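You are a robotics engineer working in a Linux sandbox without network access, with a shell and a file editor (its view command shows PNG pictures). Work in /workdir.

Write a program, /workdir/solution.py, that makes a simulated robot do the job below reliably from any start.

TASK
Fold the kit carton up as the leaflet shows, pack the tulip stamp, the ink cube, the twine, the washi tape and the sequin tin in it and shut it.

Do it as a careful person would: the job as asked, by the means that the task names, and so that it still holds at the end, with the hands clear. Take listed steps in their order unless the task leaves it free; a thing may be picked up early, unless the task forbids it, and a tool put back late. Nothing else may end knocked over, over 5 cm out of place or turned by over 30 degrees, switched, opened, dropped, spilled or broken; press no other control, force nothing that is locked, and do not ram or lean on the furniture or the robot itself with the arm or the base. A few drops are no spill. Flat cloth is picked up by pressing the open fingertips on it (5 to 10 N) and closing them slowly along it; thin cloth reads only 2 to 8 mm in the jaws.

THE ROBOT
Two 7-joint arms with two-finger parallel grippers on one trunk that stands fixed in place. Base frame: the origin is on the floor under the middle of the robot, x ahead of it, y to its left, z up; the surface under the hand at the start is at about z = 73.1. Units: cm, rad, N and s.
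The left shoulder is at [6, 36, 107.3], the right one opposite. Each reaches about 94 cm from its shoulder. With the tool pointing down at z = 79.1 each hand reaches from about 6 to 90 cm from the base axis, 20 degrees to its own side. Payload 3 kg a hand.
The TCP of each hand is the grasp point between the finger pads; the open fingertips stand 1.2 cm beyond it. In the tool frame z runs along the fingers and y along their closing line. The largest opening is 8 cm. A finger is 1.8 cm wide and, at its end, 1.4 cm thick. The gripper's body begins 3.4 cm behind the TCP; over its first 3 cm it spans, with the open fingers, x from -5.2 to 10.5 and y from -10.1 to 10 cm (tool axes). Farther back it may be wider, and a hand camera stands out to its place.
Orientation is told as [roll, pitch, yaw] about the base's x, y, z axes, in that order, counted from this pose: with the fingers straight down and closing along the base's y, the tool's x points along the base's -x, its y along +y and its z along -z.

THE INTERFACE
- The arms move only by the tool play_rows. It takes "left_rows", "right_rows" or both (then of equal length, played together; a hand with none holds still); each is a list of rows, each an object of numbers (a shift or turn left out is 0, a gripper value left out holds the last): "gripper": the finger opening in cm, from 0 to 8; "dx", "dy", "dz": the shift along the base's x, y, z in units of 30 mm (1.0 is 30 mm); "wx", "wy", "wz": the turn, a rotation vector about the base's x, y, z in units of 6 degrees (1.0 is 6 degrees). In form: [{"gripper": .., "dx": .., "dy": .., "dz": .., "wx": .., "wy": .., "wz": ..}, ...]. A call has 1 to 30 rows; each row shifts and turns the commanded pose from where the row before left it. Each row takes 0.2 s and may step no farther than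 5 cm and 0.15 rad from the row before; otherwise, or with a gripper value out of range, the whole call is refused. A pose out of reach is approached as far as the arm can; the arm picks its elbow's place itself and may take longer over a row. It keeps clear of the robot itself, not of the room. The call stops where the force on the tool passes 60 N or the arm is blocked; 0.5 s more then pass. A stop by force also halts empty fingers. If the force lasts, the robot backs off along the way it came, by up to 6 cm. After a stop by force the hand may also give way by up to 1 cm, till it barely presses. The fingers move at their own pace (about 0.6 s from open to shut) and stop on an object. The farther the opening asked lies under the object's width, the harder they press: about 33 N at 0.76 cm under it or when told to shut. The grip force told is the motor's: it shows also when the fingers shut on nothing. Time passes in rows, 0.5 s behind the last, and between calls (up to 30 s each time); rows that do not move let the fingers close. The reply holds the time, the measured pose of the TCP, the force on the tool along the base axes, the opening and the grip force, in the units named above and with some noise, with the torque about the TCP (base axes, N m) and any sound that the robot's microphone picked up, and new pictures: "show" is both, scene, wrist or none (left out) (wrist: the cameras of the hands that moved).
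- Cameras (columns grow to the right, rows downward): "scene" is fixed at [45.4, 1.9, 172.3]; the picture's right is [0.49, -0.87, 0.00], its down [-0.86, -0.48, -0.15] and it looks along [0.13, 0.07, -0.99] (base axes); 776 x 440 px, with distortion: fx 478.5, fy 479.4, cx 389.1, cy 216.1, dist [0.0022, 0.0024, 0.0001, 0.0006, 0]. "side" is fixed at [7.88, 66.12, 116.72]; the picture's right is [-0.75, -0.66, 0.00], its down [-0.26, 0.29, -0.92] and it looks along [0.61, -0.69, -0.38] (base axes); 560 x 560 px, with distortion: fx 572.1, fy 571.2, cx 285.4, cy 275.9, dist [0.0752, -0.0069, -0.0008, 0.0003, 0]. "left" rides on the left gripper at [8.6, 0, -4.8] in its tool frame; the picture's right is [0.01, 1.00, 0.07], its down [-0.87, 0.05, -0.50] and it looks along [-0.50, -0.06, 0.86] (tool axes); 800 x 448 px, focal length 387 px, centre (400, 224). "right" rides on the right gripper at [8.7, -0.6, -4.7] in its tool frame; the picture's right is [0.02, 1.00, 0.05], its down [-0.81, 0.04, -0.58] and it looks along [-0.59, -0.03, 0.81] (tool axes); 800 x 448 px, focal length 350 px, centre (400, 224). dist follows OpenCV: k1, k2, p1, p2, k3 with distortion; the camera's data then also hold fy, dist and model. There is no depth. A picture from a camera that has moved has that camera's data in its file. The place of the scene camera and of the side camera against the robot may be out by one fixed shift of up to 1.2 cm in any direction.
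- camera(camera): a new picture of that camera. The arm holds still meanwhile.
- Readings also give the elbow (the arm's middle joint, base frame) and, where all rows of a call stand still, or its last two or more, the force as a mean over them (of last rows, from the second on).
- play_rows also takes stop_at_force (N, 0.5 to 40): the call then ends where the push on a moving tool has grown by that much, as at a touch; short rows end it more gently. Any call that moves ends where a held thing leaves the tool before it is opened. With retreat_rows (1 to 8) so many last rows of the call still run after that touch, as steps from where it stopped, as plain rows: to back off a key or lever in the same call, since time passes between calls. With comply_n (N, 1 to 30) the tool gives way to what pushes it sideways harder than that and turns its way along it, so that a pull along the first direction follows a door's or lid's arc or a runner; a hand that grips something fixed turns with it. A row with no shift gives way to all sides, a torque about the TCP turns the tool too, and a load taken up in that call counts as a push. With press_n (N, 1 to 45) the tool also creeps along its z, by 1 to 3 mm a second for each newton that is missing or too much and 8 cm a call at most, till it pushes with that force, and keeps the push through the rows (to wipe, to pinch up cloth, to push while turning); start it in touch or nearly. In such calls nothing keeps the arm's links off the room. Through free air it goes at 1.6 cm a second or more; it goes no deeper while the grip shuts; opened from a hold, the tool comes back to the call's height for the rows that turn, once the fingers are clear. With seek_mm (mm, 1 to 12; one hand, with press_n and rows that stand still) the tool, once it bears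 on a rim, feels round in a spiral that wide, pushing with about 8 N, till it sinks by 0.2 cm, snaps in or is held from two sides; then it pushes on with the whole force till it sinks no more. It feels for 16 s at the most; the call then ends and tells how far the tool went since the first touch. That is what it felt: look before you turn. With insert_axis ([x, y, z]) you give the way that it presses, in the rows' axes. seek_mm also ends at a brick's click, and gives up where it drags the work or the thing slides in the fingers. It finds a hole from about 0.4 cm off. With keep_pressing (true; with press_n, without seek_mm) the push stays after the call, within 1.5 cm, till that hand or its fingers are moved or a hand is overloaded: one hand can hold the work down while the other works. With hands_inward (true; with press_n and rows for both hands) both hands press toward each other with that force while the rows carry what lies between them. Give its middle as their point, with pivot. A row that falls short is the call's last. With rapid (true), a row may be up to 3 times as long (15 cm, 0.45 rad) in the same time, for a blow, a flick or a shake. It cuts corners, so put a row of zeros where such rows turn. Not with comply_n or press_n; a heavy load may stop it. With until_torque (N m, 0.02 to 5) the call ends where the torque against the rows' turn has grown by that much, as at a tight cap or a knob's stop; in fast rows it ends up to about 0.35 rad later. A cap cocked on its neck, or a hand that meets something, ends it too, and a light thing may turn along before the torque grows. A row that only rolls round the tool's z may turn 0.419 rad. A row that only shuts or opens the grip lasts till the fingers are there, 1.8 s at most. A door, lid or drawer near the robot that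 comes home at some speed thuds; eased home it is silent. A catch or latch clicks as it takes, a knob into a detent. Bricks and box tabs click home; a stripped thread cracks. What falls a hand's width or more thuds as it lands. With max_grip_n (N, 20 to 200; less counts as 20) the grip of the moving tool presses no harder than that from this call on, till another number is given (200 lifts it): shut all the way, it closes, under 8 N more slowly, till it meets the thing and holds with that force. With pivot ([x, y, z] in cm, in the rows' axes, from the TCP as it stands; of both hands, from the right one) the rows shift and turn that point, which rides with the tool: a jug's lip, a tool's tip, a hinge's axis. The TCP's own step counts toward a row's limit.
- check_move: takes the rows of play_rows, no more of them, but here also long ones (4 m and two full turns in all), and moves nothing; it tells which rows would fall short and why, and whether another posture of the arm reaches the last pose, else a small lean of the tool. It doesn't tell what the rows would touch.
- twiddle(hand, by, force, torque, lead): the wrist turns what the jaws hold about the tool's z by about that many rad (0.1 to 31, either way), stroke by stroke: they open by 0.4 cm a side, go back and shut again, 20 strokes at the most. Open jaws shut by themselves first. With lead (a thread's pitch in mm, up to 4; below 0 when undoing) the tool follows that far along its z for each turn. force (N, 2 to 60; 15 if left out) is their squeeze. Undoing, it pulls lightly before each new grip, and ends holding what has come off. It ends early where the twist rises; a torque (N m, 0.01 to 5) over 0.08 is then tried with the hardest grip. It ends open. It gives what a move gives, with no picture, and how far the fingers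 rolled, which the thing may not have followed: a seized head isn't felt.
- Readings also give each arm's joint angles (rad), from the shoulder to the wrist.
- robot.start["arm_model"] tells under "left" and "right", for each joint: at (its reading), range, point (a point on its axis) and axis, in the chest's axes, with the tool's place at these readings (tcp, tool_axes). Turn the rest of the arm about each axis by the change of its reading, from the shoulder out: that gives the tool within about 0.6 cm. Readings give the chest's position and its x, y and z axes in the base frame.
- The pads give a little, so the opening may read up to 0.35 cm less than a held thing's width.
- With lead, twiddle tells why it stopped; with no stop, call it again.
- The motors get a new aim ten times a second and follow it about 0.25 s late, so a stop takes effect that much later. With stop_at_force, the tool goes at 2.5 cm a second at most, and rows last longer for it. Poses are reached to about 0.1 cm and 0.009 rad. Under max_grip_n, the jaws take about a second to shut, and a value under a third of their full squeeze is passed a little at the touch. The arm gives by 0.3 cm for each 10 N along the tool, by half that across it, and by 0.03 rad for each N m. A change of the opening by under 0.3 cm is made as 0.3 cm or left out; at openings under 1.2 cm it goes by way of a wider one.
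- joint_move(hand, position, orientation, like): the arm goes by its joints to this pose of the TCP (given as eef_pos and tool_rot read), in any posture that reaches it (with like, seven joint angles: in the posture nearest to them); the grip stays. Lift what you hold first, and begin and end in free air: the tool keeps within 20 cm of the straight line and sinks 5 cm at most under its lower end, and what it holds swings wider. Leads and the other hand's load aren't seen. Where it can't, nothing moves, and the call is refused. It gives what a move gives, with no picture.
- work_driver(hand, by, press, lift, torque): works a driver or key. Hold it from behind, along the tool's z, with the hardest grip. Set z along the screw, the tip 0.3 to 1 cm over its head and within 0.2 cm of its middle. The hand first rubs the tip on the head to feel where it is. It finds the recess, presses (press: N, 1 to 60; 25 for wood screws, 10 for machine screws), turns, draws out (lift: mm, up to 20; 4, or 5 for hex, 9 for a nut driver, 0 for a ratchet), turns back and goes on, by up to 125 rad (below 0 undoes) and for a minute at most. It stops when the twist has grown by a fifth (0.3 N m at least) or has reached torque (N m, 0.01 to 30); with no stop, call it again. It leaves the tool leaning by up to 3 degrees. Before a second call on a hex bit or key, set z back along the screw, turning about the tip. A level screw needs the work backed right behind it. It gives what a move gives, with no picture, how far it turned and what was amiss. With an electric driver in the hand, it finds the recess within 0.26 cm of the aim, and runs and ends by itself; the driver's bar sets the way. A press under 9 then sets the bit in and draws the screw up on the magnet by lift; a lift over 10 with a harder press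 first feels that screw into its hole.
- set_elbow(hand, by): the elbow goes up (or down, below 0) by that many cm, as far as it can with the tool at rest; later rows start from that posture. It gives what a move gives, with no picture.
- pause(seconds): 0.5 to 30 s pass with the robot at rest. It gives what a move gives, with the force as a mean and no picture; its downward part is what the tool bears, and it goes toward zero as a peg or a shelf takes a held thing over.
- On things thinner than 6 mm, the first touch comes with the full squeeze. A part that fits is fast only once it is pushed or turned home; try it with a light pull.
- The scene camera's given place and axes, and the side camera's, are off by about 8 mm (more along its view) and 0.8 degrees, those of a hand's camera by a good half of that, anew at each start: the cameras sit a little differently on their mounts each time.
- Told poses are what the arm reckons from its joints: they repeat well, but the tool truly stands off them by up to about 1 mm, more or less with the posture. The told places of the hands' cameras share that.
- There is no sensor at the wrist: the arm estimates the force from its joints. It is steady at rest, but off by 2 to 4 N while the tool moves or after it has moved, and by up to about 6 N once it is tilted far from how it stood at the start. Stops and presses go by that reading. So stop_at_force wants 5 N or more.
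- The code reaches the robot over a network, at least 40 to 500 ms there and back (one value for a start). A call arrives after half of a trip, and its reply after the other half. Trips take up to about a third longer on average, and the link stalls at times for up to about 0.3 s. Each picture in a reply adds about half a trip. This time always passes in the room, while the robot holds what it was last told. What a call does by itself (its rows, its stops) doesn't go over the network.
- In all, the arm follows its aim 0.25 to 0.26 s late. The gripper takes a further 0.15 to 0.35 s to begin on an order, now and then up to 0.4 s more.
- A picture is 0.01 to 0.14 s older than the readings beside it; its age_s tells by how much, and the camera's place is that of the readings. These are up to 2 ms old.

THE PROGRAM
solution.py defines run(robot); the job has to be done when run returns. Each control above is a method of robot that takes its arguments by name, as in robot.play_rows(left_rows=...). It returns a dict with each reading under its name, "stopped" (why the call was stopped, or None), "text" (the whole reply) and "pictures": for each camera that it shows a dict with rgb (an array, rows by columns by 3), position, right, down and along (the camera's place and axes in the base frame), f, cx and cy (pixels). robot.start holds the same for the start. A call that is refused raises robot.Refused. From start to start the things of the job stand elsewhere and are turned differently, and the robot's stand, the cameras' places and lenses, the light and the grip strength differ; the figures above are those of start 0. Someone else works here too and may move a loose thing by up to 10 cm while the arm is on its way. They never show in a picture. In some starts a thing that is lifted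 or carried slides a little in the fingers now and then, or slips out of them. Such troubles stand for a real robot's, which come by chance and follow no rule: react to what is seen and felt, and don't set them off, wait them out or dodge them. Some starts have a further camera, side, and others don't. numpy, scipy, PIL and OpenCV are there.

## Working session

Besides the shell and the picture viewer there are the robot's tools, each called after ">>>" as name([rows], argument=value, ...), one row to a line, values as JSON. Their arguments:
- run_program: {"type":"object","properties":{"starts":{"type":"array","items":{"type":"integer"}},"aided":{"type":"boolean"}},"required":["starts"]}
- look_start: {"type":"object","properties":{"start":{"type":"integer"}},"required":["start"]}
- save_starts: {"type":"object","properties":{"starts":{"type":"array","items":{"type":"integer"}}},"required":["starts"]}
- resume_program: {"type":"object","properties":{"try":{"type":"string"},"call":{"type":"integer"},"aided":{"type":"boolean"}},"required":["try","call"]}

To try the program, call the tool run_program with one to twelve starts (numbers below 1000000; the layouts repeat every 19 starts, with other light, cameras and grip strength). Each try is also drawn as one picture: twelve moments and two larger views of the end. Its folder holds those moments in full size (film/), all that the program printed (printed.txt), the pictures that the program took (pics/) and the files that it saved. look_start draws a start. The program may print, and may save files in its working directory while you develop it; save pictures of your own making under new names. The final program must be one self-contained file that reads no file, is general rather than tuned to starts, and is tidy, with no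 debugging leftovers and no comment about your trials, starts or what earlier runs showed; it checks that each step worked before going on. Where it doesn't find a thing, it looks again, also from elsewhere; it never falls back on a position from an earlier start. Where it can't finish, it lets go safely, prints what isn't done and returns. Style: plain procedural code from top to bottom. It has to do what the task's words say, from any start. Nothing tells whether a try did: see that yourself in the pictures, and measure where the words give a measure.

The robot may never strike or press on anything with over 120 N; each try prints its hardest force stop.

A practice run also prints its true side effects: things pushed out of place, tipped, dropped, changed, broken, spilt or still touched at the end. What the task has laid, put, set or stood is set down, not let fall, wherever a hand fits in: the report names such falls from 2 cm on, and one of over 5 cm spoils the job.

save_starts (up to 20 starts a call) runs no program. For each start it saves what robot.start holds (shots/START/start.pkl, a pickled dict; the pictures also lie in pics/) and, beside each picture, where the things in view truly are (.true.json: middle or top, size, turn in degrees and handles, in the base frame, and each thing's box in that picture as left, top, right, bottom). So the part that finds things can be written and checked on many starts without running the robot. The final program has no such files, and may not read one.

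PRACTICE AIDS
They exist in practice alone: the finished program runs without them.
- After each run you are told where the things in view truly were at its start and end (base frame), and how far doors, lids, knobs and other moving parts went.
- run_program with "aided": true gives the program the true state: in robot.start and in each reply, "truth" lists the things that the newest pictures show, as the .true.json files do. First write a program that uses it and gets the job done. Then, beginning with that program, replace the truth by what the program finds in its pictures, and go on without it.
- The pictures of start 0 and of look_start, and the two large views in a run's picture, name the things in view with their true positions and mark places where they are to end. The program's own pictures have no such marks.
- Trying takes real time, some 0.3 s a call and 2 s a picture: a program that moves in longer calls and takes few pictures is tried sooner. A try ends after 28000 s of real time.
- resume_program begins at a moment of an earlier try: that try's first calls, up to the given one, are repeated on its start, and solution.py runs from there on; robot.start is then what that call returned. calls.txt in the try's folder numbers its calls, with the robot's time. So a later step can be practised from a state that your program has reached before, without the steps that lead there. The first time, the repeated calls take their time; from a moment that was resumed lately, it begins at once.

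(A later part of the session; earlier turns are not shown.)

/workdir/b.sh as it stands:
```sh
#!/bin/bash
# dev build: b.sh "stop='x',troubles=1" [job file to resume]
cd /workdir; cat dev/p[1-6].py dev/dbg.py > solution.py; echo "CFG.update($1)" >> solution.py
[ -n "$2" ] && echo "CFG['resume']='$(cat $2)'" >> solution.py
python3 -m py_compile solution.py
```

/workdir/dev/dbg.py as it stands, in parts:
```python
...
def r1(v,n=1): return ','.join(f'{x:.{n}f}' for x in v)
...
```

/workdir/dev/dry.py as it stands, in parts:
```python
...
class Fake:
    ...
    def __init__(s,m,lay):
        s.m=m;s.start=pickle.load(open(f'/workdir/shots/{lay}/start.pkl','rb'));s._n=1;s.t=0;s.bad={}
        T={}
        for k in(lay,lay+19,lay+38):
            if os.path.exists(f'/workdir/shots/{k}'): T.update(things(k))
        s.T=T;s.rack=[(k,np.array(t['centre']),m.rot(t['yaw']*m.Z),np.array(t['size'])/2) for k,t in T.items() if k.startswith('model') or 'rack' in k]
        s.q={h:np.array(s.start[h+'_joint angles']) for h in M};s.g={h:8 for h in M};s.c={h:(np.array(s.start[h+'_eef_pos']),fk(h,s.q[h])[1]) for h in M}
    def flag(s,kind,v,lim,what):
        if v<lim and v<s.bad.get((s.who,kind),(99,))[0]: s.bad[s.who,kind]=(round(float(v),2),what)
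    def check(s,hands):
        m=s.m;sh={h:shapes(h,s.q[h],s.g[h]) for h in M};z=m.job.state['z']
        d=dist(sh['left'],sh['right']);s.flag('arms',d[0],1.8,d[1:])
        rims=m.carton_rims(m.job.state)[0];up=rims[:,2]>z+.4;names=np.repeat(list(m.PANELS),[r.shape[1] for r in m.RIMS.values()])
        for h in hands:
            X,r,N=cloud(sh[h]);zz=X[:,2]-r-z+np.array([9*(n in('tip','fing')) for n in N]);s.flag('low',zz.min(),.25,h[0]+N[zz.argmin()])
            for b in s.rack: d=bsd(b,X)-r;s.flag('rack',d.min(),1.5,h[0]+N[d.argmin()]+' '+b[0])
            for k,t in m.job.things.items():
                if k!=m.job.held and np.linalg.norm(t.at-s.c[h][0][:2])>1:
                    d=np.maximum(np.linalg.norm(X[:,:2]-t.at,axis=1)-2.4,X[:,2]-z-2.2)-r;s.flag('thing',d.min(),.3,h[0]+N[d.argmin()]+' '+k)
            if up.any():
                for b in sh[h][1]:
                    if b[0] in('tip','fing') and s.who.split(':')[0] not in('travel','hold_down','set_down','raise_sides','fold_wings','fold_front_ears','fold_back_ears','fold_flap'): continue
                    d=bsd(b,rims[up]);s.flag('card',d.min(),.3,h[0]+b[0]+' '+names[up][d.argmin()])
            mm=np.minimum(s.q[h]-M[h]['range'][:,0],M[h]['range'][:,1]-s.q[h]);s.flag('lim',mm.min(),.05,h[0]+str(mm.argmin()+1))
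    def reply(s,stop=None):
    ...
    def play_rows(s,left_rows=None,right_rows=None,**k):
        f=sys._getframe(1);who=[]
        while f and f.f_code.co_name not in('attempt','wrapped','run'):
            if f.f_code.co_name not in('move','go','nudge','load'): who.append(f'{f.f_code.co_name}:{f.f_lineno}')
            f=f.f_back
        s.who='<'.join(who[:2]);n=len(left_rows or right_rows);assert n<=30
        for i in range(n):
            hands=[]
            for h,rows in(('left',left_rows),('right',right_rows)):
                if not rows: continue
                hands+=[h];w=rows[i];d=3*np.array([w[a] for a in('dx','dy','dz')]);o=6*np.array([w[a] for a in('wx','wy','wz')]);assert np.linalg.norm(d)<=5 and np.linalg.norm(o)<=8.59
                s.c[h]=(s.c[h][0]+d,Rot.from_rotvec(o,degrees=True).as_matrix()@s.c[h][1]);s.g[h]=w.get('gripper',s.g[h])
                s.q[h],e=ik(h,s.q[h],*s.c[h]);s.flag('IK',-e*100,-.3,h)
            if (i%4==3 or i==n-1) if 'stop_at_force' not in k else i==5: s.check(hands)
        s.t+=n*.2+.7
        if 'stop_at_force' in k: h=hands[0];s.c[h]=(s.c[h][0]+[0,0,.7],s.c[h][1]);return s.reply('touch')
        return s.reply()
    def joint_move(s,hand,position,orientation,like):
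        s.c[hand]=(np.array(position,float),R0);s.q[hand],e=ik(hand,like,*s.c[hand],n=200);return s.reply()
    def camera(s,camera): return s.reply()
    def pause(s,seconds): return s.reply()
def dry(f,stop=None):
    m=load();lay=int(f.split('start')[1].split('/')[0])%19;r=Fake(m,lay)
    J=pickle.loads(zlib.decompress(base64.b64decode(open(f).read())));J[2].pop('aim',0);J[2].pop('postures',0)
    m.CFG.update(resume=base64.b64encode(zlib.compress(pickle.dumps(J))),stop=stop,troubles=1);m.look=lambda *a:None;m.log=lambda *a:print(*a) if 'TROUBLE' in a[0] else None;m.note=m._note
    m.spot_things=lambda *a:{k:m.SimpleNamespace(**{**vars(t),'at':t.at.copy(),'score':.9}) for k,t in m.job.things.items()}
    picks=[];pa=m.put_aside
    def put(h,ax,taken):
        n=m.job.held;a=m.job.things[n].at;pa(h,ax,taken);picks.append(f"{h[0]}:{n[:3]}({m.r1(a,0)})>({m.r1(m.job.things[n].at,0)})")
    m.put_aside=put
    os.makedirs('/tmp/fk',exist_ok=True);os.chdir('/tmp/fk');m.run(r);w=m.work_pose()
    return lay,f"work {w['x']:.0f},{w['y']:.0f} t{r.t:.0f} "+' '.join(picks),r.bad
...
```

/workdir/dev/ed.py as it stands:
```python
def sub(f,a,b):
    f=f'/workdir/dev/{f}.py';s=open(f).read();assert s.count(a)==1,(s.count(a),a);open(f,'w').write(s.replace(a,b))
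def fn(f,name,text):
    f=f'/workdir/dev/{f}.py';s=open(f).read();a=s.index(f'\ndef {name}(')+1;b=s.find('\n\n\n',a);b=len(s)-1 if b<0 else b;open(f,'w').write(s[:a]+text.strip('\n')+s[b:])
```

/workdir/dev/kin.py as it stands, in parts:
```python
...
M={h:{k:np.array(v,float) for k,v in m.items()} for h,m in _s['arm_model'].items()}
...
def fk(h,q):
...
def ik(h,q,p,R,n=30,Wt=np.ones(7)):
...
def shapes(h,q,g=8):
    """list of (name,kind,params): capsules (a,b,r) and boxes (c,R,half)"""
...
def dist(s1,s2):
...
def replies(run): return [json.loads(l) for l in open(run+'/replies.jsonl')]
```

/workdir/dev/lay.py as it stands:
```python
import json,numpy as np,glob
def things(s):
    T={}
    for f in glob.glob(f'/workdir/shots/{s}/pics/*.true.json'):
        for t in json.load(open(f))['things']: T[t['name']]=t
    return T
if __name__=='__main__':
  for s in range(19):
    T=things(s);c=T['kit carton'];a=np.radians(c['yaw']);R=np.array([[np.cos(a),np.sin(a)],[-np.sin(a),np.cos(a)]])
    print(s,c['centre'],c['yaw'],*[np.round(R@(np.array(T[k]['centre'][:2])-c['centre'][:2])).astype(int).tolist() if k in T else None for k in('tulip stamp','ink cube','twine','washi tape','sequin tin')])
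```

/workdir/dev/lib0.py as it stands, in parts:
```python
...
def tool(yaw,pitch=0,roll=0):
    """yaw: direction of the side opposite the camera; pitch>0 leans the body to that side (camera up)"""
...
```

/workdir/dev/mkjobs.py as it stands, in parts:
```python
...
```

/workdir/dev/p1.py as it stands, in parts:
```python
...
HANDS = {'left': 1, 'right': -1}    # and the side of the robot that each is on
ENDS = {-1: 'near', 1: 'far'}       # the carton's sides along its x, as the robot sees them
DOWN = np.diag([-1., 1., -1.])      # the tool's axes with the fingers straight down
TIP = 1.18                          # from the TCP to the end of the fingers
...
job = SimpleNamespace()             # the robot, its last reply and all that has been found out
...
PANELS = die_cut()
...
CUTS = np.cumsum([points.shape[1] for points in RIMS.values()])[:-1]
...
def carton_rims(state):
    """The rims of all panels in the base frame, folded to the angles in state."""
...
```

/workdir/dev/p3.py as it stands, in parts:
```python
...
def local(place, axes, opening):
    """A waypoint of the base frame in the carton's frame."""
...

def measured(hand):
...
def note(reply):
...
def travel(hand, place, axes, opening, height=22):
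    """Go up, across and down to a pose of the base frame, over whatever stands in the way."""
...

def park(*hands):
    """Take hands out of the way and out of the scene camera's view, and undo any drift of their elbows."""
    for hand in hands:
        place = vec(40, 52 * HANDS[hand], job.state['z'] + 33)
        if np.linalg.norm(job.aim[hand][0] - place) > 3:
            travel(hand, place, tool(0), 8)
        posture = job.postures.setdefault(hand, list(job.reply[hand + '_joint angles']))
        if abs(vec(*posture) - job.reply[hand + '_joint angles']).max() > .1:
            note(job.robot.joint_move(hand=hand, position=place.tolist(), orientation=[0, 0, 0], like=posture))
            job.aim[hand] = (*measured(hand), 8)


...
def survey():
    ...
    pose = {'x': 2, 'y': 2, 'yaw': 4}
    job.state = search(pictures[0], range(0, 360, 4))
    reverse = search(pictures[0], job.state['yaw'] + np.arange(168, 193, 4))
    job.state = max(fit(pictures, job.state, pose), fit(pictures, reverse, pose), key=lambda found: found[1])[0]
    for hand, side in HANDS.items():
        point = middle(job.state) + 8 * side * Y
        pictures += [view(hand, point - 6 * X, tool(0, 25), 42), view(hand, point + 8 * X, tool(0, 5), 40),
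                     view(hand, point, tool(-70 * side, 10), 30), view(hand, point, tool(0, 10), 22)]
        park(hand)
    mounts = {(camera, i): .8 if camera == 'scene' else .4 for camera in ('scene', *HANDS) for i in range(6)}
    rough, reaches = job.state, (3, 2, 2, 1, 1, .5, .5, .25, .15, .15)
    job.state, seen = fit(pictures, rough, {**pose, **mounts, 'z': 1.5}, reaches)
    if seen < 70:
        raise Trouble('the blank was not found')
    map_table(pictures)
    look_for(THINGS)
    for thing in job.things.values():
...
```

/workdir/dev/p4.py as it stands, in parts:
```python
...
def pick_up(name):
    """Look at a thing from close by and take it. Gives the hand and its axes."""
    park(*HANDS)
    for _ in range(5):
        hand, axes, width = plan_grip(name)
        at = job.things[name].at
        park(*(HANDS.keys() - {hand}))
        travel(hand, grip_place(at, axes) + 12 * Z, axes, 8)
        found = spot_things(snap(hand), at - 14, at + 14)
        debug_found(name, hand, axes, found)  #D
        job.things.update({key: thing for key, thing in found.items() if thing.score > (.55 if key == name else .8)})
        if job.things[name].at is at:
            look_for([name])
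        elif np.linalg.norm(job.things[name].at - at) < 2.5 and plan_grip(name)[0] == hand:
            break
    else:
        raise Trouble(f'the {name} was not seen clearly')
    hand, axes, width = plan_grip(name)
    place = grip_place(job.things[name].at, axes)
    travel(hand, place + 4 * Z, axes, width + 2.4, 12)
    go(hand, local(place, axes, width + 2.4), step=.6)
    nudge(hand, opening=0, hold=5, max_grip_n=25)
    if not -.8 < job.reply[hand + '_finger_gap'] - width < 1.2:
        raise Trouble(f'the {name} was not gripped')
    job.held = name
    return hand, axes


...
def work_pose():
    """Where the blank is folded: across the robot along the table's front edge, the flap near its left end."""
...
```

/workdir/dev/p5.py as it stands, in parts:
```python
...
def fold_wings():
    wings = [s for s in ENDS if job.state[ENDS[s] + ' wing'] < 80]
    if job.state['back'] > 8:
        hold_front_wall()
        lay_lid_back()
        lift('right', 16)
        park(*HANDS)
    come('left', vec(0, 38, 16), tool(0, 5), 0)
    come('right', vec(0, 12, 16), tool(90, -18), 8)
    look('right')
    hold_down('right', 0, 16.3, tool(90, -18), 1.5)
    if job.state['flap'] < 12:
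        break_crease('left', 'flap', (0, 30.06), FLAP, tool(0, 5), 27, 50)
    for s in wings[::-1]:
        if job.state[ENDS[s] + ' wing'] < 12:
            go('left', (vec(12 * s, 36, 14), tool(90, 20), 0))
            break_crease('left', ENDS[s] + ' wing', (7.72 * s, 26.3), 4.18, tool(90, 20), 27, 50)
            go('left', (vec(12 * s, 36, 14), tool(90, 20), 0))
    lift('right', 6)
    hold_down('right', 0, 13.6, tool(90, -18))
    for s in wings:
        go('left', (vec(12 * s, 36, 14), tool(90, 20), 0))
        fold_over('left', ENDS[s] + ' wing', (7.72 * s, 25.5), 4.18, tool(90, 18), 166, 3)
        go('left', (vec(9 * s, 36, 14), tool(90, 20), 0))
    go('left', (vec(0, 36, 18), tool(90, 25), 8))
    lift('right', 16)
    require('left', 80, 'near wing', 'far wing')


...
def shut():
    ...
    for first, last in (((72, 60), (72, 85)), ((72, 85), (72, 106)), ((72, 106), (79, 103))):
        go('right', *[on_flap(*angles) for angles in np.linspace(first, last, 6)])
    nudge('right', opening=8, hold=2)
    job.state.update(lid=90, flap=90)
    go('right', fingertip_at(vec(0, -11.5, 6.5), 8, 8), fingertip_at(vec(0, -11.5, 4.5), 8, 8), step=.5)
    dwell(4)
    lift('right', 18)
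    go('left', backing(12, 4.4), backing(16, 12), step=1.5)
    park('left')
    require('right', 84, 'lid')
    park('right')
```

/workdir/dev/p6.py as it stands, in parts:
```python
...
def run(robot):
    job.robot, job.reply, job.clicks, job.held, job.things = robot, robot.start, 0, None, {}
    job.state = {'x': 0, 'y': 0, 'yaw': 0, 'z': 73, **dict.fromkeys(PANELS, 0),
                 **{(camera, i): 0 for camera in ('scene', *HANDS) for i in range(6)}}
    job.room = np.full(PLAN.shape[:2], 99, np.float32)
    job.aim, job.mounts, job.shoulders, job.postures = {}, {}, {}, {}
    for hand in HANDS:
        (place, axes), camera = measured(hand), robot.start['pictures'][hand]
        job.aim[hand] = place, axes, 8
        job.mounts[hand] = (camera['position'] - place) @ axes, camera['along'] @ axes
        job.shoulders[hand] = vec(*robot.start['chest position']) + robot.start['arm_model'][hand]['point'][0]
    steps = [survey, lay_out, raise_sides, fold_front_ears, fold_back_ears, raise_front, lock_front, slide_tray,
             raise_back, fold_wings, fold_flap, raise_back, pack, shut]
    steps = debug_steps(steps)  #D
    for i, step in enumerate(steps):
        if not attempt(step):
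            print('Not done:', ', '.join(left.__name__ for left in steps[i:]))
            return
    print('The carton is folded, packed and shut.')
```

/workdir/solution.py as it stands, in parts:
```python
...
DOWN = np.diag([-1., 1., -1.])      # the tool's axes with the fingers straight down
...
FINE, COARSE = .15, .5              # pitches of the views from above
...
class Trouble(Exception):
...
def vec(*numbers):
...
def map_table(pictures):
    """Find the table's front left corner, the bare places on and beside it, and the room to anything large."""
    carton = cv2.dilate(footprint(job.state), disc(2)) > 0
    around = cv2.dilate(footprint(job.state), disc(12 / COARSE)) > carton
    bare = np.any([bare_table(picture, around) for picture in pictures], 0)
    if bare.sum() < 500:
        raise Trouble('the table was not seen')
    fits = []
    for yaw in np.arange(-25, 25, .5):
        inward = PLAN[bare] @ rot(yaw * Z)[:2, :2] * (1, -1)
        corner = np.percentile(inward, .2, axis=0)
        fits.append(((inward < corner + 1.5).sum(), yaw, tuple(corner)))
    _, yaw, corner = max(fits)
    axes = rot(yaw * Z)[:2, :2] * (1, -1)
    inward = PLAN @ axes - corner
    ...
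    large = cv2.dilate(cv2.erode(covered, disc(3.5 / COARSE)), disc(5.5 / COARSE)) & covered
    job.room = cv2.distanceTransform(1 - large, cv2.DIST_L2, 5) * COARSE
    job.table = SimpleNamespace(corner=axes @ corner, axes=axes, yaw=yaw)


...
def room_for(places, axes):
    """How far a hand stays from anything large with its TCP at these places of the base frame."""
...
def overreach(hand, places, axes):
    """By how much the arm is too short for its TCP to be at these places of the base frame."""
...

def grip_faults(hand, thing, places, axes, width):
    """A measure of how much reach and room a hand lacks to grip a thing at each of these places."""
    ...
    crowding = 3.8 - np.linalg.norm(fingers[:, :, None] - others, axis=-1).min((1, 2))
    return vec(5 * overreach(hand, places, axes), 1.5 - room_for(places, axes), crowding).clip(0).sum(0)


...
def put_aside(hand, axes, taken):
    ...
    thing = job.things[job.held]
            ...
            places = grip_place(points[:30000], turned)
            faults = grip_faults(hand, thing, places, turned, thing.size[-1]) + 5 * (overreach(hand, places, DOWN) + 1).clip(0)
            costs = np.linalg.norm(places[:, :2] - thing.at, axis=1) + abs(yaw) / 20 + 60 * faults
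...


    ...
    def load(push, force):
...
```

```bash
cd /workdir/dev && python3 - <<'E'
from ed import *
sub('p2',"job.room = cv2.distanceTransform(1 - large, cv2.DIST_L2, 5) * COARSE","job.room = (cv2.distanceTransform(1 - large, cv2.DIST_L2, 5) - cv2.distanceTransform(large, cv2.DIST_L2, 5)) * COARSE")
sub('p4',"def grip_faults(hand, thing, places, axes, width):","def grip_faults(hand, thing, places, axes, width, spare=0):")
sub('p4',"return vec(5 * overreach(hand, places, axes), 1.5 - room_for(places, axes), crowding).clip(0).sum(0)","""room = room_for(places, axes) - 2 * spare
    return vec(5 * (overreach(hand, places, axes) + spare), -room, (2 - room) / 6, crowding + spare / 2).clip(0).sum(0)""")
sub('p4',"faults = grip_faults(hand, thing, places, turned, thing.size[-1]) + 5 * (overreach(hand, places, DOWN) + 1).clip(0)","faults = sum(grip_faults(hand, thing, places, held, thing.size[-1], 1) for held in (turned, tool(yaw)))")
sub('dry',"    def joint_move(s,hand,position,orientation,like):\n","    def joint_move(s,hand,position,orientation,like):\n")
sub('dry',"def dry(f,stop=None):\n    m=load();","def dry(f,stop=None,pre=None):\n    m=load();pre and pre(m);")
E
cd ..; ./b.sh ""; export OMP_NUM_THREADS=1 OPENBLAS_NUM_THREADS=1; python3 dev/mkjobs.py;  python3 dev/remap.py runs/044*; sed -n '682,684p' solution.py; cat > /tmp/b.py <<'E'
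import sys;sys.path[:0]=['/workdir/dev']
from kin import *
from lib0 import tool
V=lambda *a:np.array(a,float)
def track(h,q,way):
    for p,Q in way:
        a,B=fk(h,q)[:2];w=Rot.from_matrix(Q@B.T).as_rotvec()
        for f in np.linspace(0,1,12): q,e=ik(h,q,a+f*(p-a),Rot.from_rotvec(w*f).as_matrix()@B)
    return q
def pose(h,d,p,R):
    s=1 if h=='left' else -1;q=V(-.19+d,-.54,-.23-d,2.62,-.14,1.05,-.32)*V(s,1,s,1,s,1,s);q=ik(h,q,V(40,52*s,106),tool(0),200)[0]
    return track(h,q,[(p+V(0,0,15),R),(p,R)])
for name,o,L,R in(('sides far',V(52,2,73),(V(0,2,1.8),tool(90,35)),(V(14,-6.5,3),tool(90,-15))),('sides near',V(52,2,73),(V(0,2,1.8),tool(90,35)),(V(-14,-6.5,3),tool(90,-15))),
   ('wing far',V(53,-12,73),(V(12.5,26.3,3),tool(90,20)),(V(0,16.3,1.7),tool(90,-18))),('wing near',V(53,-12,73),(V(-12.5,26.3,3),tool(90,20)),(V(0,16.3,1.7),tool(90,-18))),('flap',V(53,-12,73),(V(0,34,3),tool(0,5)),(V(0,16.3,1.7),tool(90,-18)))):
    print(name)
    for dl in(-.8,-.4,0,.4,.8):
        ql=pose('left',dl,o+L[0],L[1]);print(' ',dl,ql.round(1)[[0,2,6]],[dist(shapes('left',ql),shapes('right',pose('right',dr,o+R[0],R[1])))[0] for dr in(-.8,-.4,0,.4,.8)])
E
python3 /tmp/b.py
```

```text
    go(hand, local(place + .8 * Z, axes, 0), step=1, hold=2)
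    go(hand, local(place - .9 * Z, axes, 0), step=.15, stop_at_force=7)
    width, rests = job.reply[hand + '_finger_gap'], bool(job.reply['stopped'])
sides far
  -0.8 [-0.2  0.8  1.3] [3.0, 3.0, 3.0, 3.0, 3.0]
  -0.4 [-0.1  0.7  1. ] [1.2, 1.4, 1.5, 2.7, 3.0]
  0 [0.2 0.4 0.8] [-0.5, -0.4, 0.1, 1.6, 3.0]
  0.4 [0.5 0.  0.7] [-0.8, -0.8, -0.2, 1.5, 3.0]
  0.8 [ 0.8 -0.2  0.7] [-0.8, -0.8, -0.2, 1.5, 3.0]
sides near
  -0.8 [-0.2  0.8  1.3] [3.0, 3.0, 3.0, 3.0, 3.0]
  -0.4 [-0.1  0.7  1. ] [3.0, 3.0, 3.0, 3.0, 3.0]
  0 [0.2 0.4 0.8] [3.0, 3.0, 3.0, 3.0, 3.0]
  0.4 [0.5 0.  0.7] [3.0, 3.0, 3.0, 3.0, 3.0]
  0.8 [ 0.8 -0.2  0.7] [3.0, 3.0, 3.0, 3.0, 3.0]
wing far
  -0.8 [-0.2  0.5  1.8] [1.8, 2.1, 2.1, 2.1, 2.1]
  -0.4 [-0.1  0.4  1.6] [1.7, 2.1, 2.1, 2.1, 2.1]
  0 [0.1 0.2 1.4] [2.1, 2.1, 2.1, 2.1, 2.1]
  0.4 [ 0.4 -0.1  1.2] [2.1, 2.1, 2.1, 2.1, 2.1]
  0.8 [ 0.6 -0.3  1.1] [2.1, 2.1, 2.1, 2.1, 2.1]
wing near
  -0.8 [-0.3  0.8  1.5] [2.1, 2.1, 2.1, 2.1, 2.1]
  -0.4 [-0.2  0.8  1.1] [-0.3, 0.1, -0.5, 1.0, 2.1]
  0 [0.1 0.5 0.7] [-4.0, -3.8, -3.3, -0.7, 2.0]
  0.4 [0.5 0.1 0.7] [-4.4, -4.2, -3.5, -0.7, 2.0]
  0.8 [ 0.8 -0.2  0.7] [-4.4, -4.2, -3.5, -0.7, 2.0]
flap
  -0.8 [-0.4  0.6  0.7] [3.7, 3.7, 3.7, 3.7, 3.7]
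  -0.4 [-0.1  0.4  0.5] [2.6, 3.0, 3.7, 3.7, 3.7]
  0 [0.2 0.1 0.3] [-0.1, 0.4, 2.4, 3.7, 3.7]
  0.4 [ 0.4 -0.1  0.1] [-2.6, -2.0, 0.3, 3.7, 3.7]
  0.8 [ 0.7 -0.3 -0. ] [-4.2, -3.4, -0.8, 2.7, 3.7]
```

```bash
cd /workdir; export OMP_NUM_THREADS=1 OPENBLAS_NUM_THREADS=1; python3 - <<'E'
import sys;sys.path[:0]=['/workdir/dev']
from kin import *
from lib0 import tool,V
for h,d in(('left',-.8),('right',.3)):
    s=1 if h=='left' else -1;q=V(-.19+d,-.54,-.23-d,2.62,-.14,1.05,-.32)*V(s,1,s,1,s,1,s);q=ik(h,q,V(40,52*s,106),tool(0),200)[0];print(q.round(2).tolist(),fk(h,q)[2][3].round())
exec(open('dev/p1.py').read())
st={'x':0,'y':0,'z':0,'yaw':0,**dict.fromkeys(PANELS,90),'near tab':0,'far tab':0}
for n,p in zip(PANELS,np.split(carton_rims(st)[0],CUTS)): print(n,p.min(0).round(1),p.max(0).round(1))
E
```

```text
[-0.81, -0.55, 0.35, 2.61, 0.21, 1.06, -0.61] [  1.  27. 138.]
[-0.37, -0.52, -0.07, 2.62, -0.04, 1.05, -0.41] [ -2. -33. 139.]
floor [-8.2  0.1 -8.5] [8.2 0.2 8.8]
front [-8.3 -5.1 -8.7] [ 8.3  0.  -8.7]
top [-7.9 -5.2 -8.5] [ 7.9 -5.2 -7.9]
inner [-7.9 -5.1 -7.7] [ 7.9 -0.2 -7.7]
back [-8.2 -5.1  9. ] [8.2 0.  9. ]
lid [-7.8 -5.3 -7.4] [ 7.8 -5.2  8.8]
flap [-7.1 -5.1 -7.6] [ 7.1 -0.9 -7.6]
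near side [-8.3 -5.1 -8.2] [-8.3  0.   8.5]
near front ear [-8.2 -4.9 -8.3] [-2.3 -0.3 -8.3]
near back ear [-8.2 -4.9  8.6] [-2.3 -0.3  8.6]
near wing [-7.9 -5.1 -6.7] [-7.9 -0.9  8.4]
near tab [-6.2 -0.2 -7.7] [-2.8  0.1 -7.7]
far side [ 8.3 -5.1 -8.2] [8.3 0.  8.5]
far front ear [ 2.3 -4.9 -8.3] [ 8.2 -0.3 -8.3]
far back ear [ 2.3 -4.9  8.6] [ 8.2 -0.3  8.6]
far wing [ 7.9 -5.1 -6.7] [ 7.9 -0.9  8.4]
far tab [ 2.8 -0.2 -7.7] [ 6.2  0.1 -7.7]
```

```bash
cd /workdir/dev && python3 - <<'E'
from ed import *
fn('p3','park','''
def park(*hands):
    """Take hands out of the way and out of the scene camera's view, and undo any drift of their elbows."""
    for hand in hands:
        place = vec(40, 52 * HANDS[hand], 106)
        if np.linalg.norm(job.aim[hand][0] - place) > 3:
            travel(hand, place, tool(0), 8)
        if abs(vec(*POSTURES[hand]) - job.reply[hand + '_joint angles']).max() > .1:
            note(job.robot.joint_move(hand=hand, position=place.tolist(), orientation=[0, 0, 0], like=POSTURES[hand]))
            job.aim[hand] = (*measured(hand), 8)
''')
sub('p6',"job.aim, job.mounts, job.shoulders, job.postures = {}, {}, {}, {}","job.aim, job.mounts, job.shoulders = {}, {}, {}")
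sub('p1',"DOWN = np.diag","POSTURES = {'left': [-.81, -.55, .35, 2.61, .21, 1.06, -.61],       # of the parked arms: with the elbows so,\n            'right': [-.37, -.52, -.07, 2.62, -.04, 1.05, -.41]}    # the wrists can work close together\nDOWN = np.diag")
sub('dry',"h[0]+b[0]+' '+names[up][d.argmin()])","h[0]+b[0]+' '+names[up][d.argmin()]+' @'+m.r1(m.local(*s.c[h],0)[0]))")
E
cd ..; ./b.sh ""; export OMP_NUM_THREADS=1 OPENBLAS_NUM_THREADS=1; python3 dev/dry.py none jobs/*/j.b64 2>&1 | grep -v 'lock_front.*card' | cut -c1-200 | head -60
```

```text
The carton is folded, packed and shut.
The carton is folded, packed and shut.
The carton is folded, packed and shut.
The carton is folded, packed and shut.
The carton is folded, packed and shut.
The carton is folded, packed and shut.
The carton is folded, packed and shut.
The carton is folded, packed and shut.
The carton is folded, packed and shut.
The carton is folded, packed and shut.
The carton is folded, packed and shut.
16 work 54,1 t1414 l:seq(77,32)>(72,44) l:twi(78,26)>(78,46) l:ink(77,16)>(66,44) r:tul(79,-2)>(78,-18) r:was(84,-16)>(76,-9)
0 work 53,4 t1178 l:twi(68,35)>(76,38) l:seq(74,20)>(82,36)
1 work 58,-4 t1230 l:was(70,22)>(80,22) l:ink(81,9)>(79,9) r:twi(84,-4)>(80,-13)
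2 work 52,-7 t1261 l:tul(74,17)>(78,22) l:twi(72,8)>(82,26) r:ink(67,-33)>(43,-40) l:seq(83,19)>(80,20)
3 work 53,-3 t1185 r:twi(65,-19)>(76,-19) r:ink(72,-26)>(76,-28)
4 work 52,-5 t1151 r:seq(72,-19)>(74,-20)
5 work 52,-2 t1220 l:tul(75,21)>(80,36) r:ink(72,-13)>(74,-14) r:twi(69,-25)>(73,-26)
6 work 52,-0 t1274 l:tul(66,16)>(75,18) l:ink(64,4)>(80,26) r:twi(71,-6)>(75,-38) r:was(70,-19)>(70,-35)
7 work 52,-4 t1258 l:was(68,15)>(73,30) l:seq(71,-5)>(74,-2) r:ink(72,-10)>(81,-28) l:twi(76,15)>(70,22)
8 work 54,-6 t1179 l:tul(65,25)>(74,24) r:seq(87,-27)>(84,-26)
9 work 59,-2 t1272 l:twi(70,25)>(82,26) l:seq(80,5)>(82,18) l:tul(89,20)>(80,24) r:ink(84,-5)>(80,-12)
set_down:684<put_aside:715 rack 1.4 rbody2 model clock wall [16]
set_down:691<put_aside:715 rack 1.4 rbody2 model clock wall [16]
break_crease:896<raise_sides:936 arms -1.3 ('l5', 'l5') all
break_crease:899<raise_sides:936 arms -1.8 ('l5', 'l5') all
fold_ear:958<fold_back_ears:990 IK -8.54 left [5, 0, 6, 16]
fold_ear:958<fold_back_ears:990 lim 0.0 l3 [0, 1, 5, 6, 8, 16, 2, 3, 4, 7]
fold_ear:959<fold_back_ears:990 lim 0.0 l3 [0, 1, 2, 3, 4, 5, 6, 7, 8, 16]
fold_ear:962<fold_back_ears:990 lim 0.01 l3 [0, 1, 2, 3, 4, 5, 6, 7, 8, 16]
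fold_ear:965<fold_back_ears:990 lim 0.0 l3 [1, 2, 3, 4, 7, 8, 16, 0, 5, 6]
hold_down:863<raise_front:1017 card -0.12 lbody far back ear @-0.2,11.5,0.2 all
lay_lid_back:1128<fold_wings:1137 card -2.11 lbody2 flap @0.0,28.4,5.7 all
break_crease:899<fold_wings:1145 arms 1.4 ('body', 'bbox') all
break_crease:892<fold_wings:1149 arms -1.4 ('cam', 'l5') all
break_crease:895<fold_wings:1149 arms -0.5 ('l5', 'l5') [6, 5, 16, 7, 3, 4, 0]
break_crease:896<fold_wings:1149 arms -0.0 ('l5', 'l5') [5, 6, 16, 7, 3, 4, 0]
break_crease:897<fold_wings:1149 arms 0.6 ('l5', 'l5') [6, 5, 0, 16]
break_crease:898<fold_wings:1149 arms -0.9 ('l5', 'l5') [5, 6, 7, 3, 4, 16, 2, 0]
break_crease:899<fold_wings:1149 arms -0.5 ('l5', 'l5') [5, 6, 7, 3, 4, 16, 2]
break_crease:901<fold_wings:1149 arms -1.4 ('cam', 'l5') all
fold_over:918<fold_wings:1155 arms -0.7 ('cam', 'l5') [2, 4, 8, 7, 1, 3, 5, 9, 6, 16]
fold_over:924<fold_wings:1155 arms -1.9 ('cam', 'l5') [2, 4, 8, 7, 1, 3, 5, 9, 6, 16]
raise_back:1112 card 0.03 lbody flap @0.0,28.6,3.7 all
raise_back:1117 card -0.34 lbody flap @0.0,25.0,12.2 all
set_down:684<pack:740 card -1.75 lbody2 far back ear @5.0,0.0,2.1 all
set_down:691<pack:740 card -1.75 lbody2 far back ear @5.0,0.0,2.1 all
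travel:486<pick_up:671 rack 1.17 rcam model window wall [16]
pick_up:672<pack:731 rack 1.17 rcam model window wall [16]
pick_up:673<pack:731 rack 1.17 rcam model window wall [16]
lift:463<travel:484 rack 1.17 rcam model window wall [16]
shut:1199 card -0.66 lbody flap @0.0,23.4,14.1 all
shut:1202 rack -0.27 rbody2 model window wall [16, 3, 9, 4, 6]
shut:1211 card -1.04 rbbox flap @0.0,-5.4,7.7 all
shut:1212 card -1.04 rbbox flap @0.0,-5.4,7.7 all
break_crease:898<raise_sides:936 arms -2.3 ('l5', 'l5') [2, 4, 7, 8, 3, 5, 1, 0, 6]
fold_ear:959<fold_back_ears:990 IK -59.3 left [0, 3]
fold_ear:962<fold_back_ears:990 arms 0.2 ('l5', 'l5') [4, 5, 2, 7, 3, 6, 8, 0]
break_crease:894<fold_wings:1149 arms 1.0 ('l5', 'l5') [6, 0, 5]
pick_up:672<pack:731 thing 0.18 lfing sequin tin [2, 9, 1, 3, 8, 7, 0]
```

```bash
cd /workdir/dev && python3 - <<'E'
from ed import *
fn('p3','park','''
def park(**swings):
    """Take hands out of the way and out of the scene camera's view, with the elbows swung so far (rad)."""
    for hand, swing in (swings or dict.fromkeys(HANDS, 0)).items():
        side = HANDS[hand]
        place = vec(40, 52 * side, 106)
        posture = [side * (.8 * swing - .19), -.54, side * (-.75 * swing - .23), 2.62,
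                   side * (-.45 * swing - .14), 1.05, side * (.35 * swing - .32)]
        if np.linalg.norm(job.aim[hand][0] - place) > 3:
            travel(hand, place, tool(0), 8)
        if abs(vec(*posture) - job.reply[hand + '_joint angles']).max() > .15:
            note(job.robot.joint_move(hand=hand, position=place.tolist(), orientation=[0, 0, 0], like=posture))
            job.aim[hand] = (*measured(hand), 8)
''')
sub('p1',"POSTURES = {'left': [-.81, -.55, .35, 2.61, .21, 1.06, -.61],       # of the parked arms: with the elbows so,\n            'right': [-.37, -.52, -.07, 2.62, -.04, 1.05, -.41]}    # the wrists can work close together\n","")
import re
for f in 'p3 p4 p5 p6'.split():
    s=open(f+'.py').read();s=s.replace("park(*HANDS)","park()").replace("park('left')","park(left=0)").replace("park('right')","park(right=0)").replace("park(hand)","park()").replace("park(*(HANDS.keys() - {hand}))","park(**{other: 0 for other in HANDS if other != hand})");open(f+'.py','w').write(s)
E
cd ..; ./b.sh ""; export OMP_NUM_THREADS=1 OPENBLAS_NUM_THREADS=1; python3 - <<'E'
import sys;sys.path[:0]=['/workdir/dev']
from kin import *
from lib0 import tool,V
R=replies('runs/044_start16');print(R[-1]['right_joint angles'],M['right']['range'][6])
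for d in(-1.2,-.8,0,.8,1.2):
    s=1;q=V(.8*d-.19,-.54,-.75*d-.23,2.62,-.45*d-.14,1.05,.35*d-.32);print(d,(ik('left',q,V(40,52*s,106),tool(0),200)[0]-q).round(2))
E
```

```text
[0.023, -0.564, -0.438, 2.616, -0.26, 1.063, -0.225] [-3.64774  2.07694]
-1.2 [ 0.03 -0.1  -0.04 -0.02  0.    0.07 -0.03]
-0.8 [ 0.   -0.02 -0.01 -0.01 -0.    0.02 -0.02]
0 [-0.    0.   -0.01 -0.    0.    0.   -0.01]
0.8 [-0.07 -0.17  0.08 -0.03 -0.    0.12  0.02]
1.2 [-0.21 -0.3   0.24 -0.05  0.03  0.21  0.01]
```

```bash
cd /workdir/dev && python3 - <<'E'
from ed import *
fn('p3','park','''
def park(**swings):
    """Take hands out of the way and out of the scene camera's view, with their elbows swung so far out (rad)."""
    for hand, swing in (swings or dict.fromkeys(HANDS, 0)).items():
        place = vec(40, 52 * HANDS[hand], 106)
        posture = vec(-.19, -.54, -.23, 2.62, -.14, 1.05, -.32) + swing * vec(-.8, 0, .75, 0, .45, 0, -.35)
        if np.linalg.norm(job.aim[hand][0] - place) > 3:
            travel(hand, place, tool(0), 8)
        if abs(posture - job.reply[hand + '_joint angles'])[::2].max() > .12:
            note(job.robot.joint_move(hand=hand, position=place.tolist(), orientation=[0, 0, 0], like=posture.tolist()))
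            job.aim[hand] = (*measured(hand), 8)
''')
sub('dry',"s.bad[s.who,kind]=","s.step=s.step;s.bad[s.who,kind]=")
sub('dry',"    def flag(s,kind,v,lim,what):\n","    def flag(s,kind,v,lim,what):\n        s.by[s.step,kind]=min(s.by.get((s.step,kind),99),v)\n")
sub('dry',"s.bad={}","s.bad={};s.by={};m.fake=s")
sub('dry',"s.who='<'.join(who[:2]);","s.who='<'.join(who[:2]);s.step=who[-1].split(':')[0];")
sub('dry',"m.note=m._note","m.note=m._note;m.print=lambda *a:0")
E
cd ..; ./b.sh ""; export OMP_NUM_THREADS=1 OPENBLAS_NUM_THREADS=1; cat > dev/scan2.py <<'E'
from dry import *
def one(dl,dr,f):
    box=[]
    def pre(m):
        p=m.park;m.park=lambda **k:p(**{h:{'left':dl,'right':dr}[h] for h in (k or m.HANDS)});m.pack=lambda:0;box.append(m)
        def lay_out(): m.job.state=m.work_pose();m.job.things={}
        m.lay_out=lay_out
    dry(f'/workdir/jobs/start{f}/j.b64',None,pre);return (dl,dr),box[0].fake.by
if __name__=='__main__':
    from multiprocessing import Pool
    G=(-.5,0,.5,1,1.4);A={}
    for k,by in Pool(2).starmap(one,itertools.product(G,G,(38,40,47))):
        for (st,kind),v in by.items(): d=A.setdefault(st,{}).setdefault(k,{});d[kind]=min(d.get(kind,99),v)
    for st,a in A.items():
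        if st not in('park','slide_tray'): print(f'{st:16}',' | '.join(' '.join('%3.0f'%min(9,a[l,r]['arms'])+('X' if a[l,r]['IK']<-.3 else '!' if a[l,r]['lim']<.1 else ' ') for r in G) for l in G))
E
cd dev; time python3 scan2.py
```

```text
<lambda>           4X   5!   7!   7X   2! |   4X   7!   7!   7X   4! |   4X   7!   7!   7X   5! |   4X   7!   7!   7X   3! |   0X   2!   2!   3X  -1!
raise_sides       -3X  -2   -1   -1    1  |  -3X  -2   -1   -1    1  |  -3X  -2   -2    1    2  |  -2X  -2   -2   -0    2  |  -4X  -5   -5   -4   -1 
fold_front_ears    2    4    6    6X   6! |   4    8    8    8X   8! |   8    9    9    9X   9! |  -2    2    3    5X   5! |  -3    0    2    3X   4!
fold_back_ears     7    8    8    8    9  |   8    8    8    8    9  |  -1X   1X   2X   5X   8X |  -1!   0!   1!   5!   6! |  -1   -1    1    3    4 
raise_front        3    3    3    3    2  |   4    4    4    4    4  |   4    4    4    4    4  |   1    1    1    1   -0  |  -3   -3   -3   -3   -3 
lock_front         4    5    5    5   -1  |   6    6    6    6    3  |   6    6    6    6    6  |   6    6    6    6    6  |  -0    1    1    1   -4 
raise_back         3    4    6    7    6  |   3    4    6    7    6  |   3    4    6    7    6  |   3    4    6    7    6  |   3    4    6    7    6 
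fold_wings        -5   -5   -1    1   -6! |  -6   -5   -1    1   -6! |  -3   -3   -1    1   -6! |  -7   -3   -1    1   -8! |  -6   -4   -1    1   -8!
fold_flap          9    9    9    9    9  |   9    9    9    9    9  |   9    9    9    9    9  |   9    9    9    9    9  |   9    9    9    9    9 
shut               2    2    2    2    2  |   2    2    2    2    2  |   2    2    2    2    2  |   2    2    2    2    2  |   2    2    2    2    2 
real	3m12.360s
user	5m58.791s
sys	0m0.442s
```

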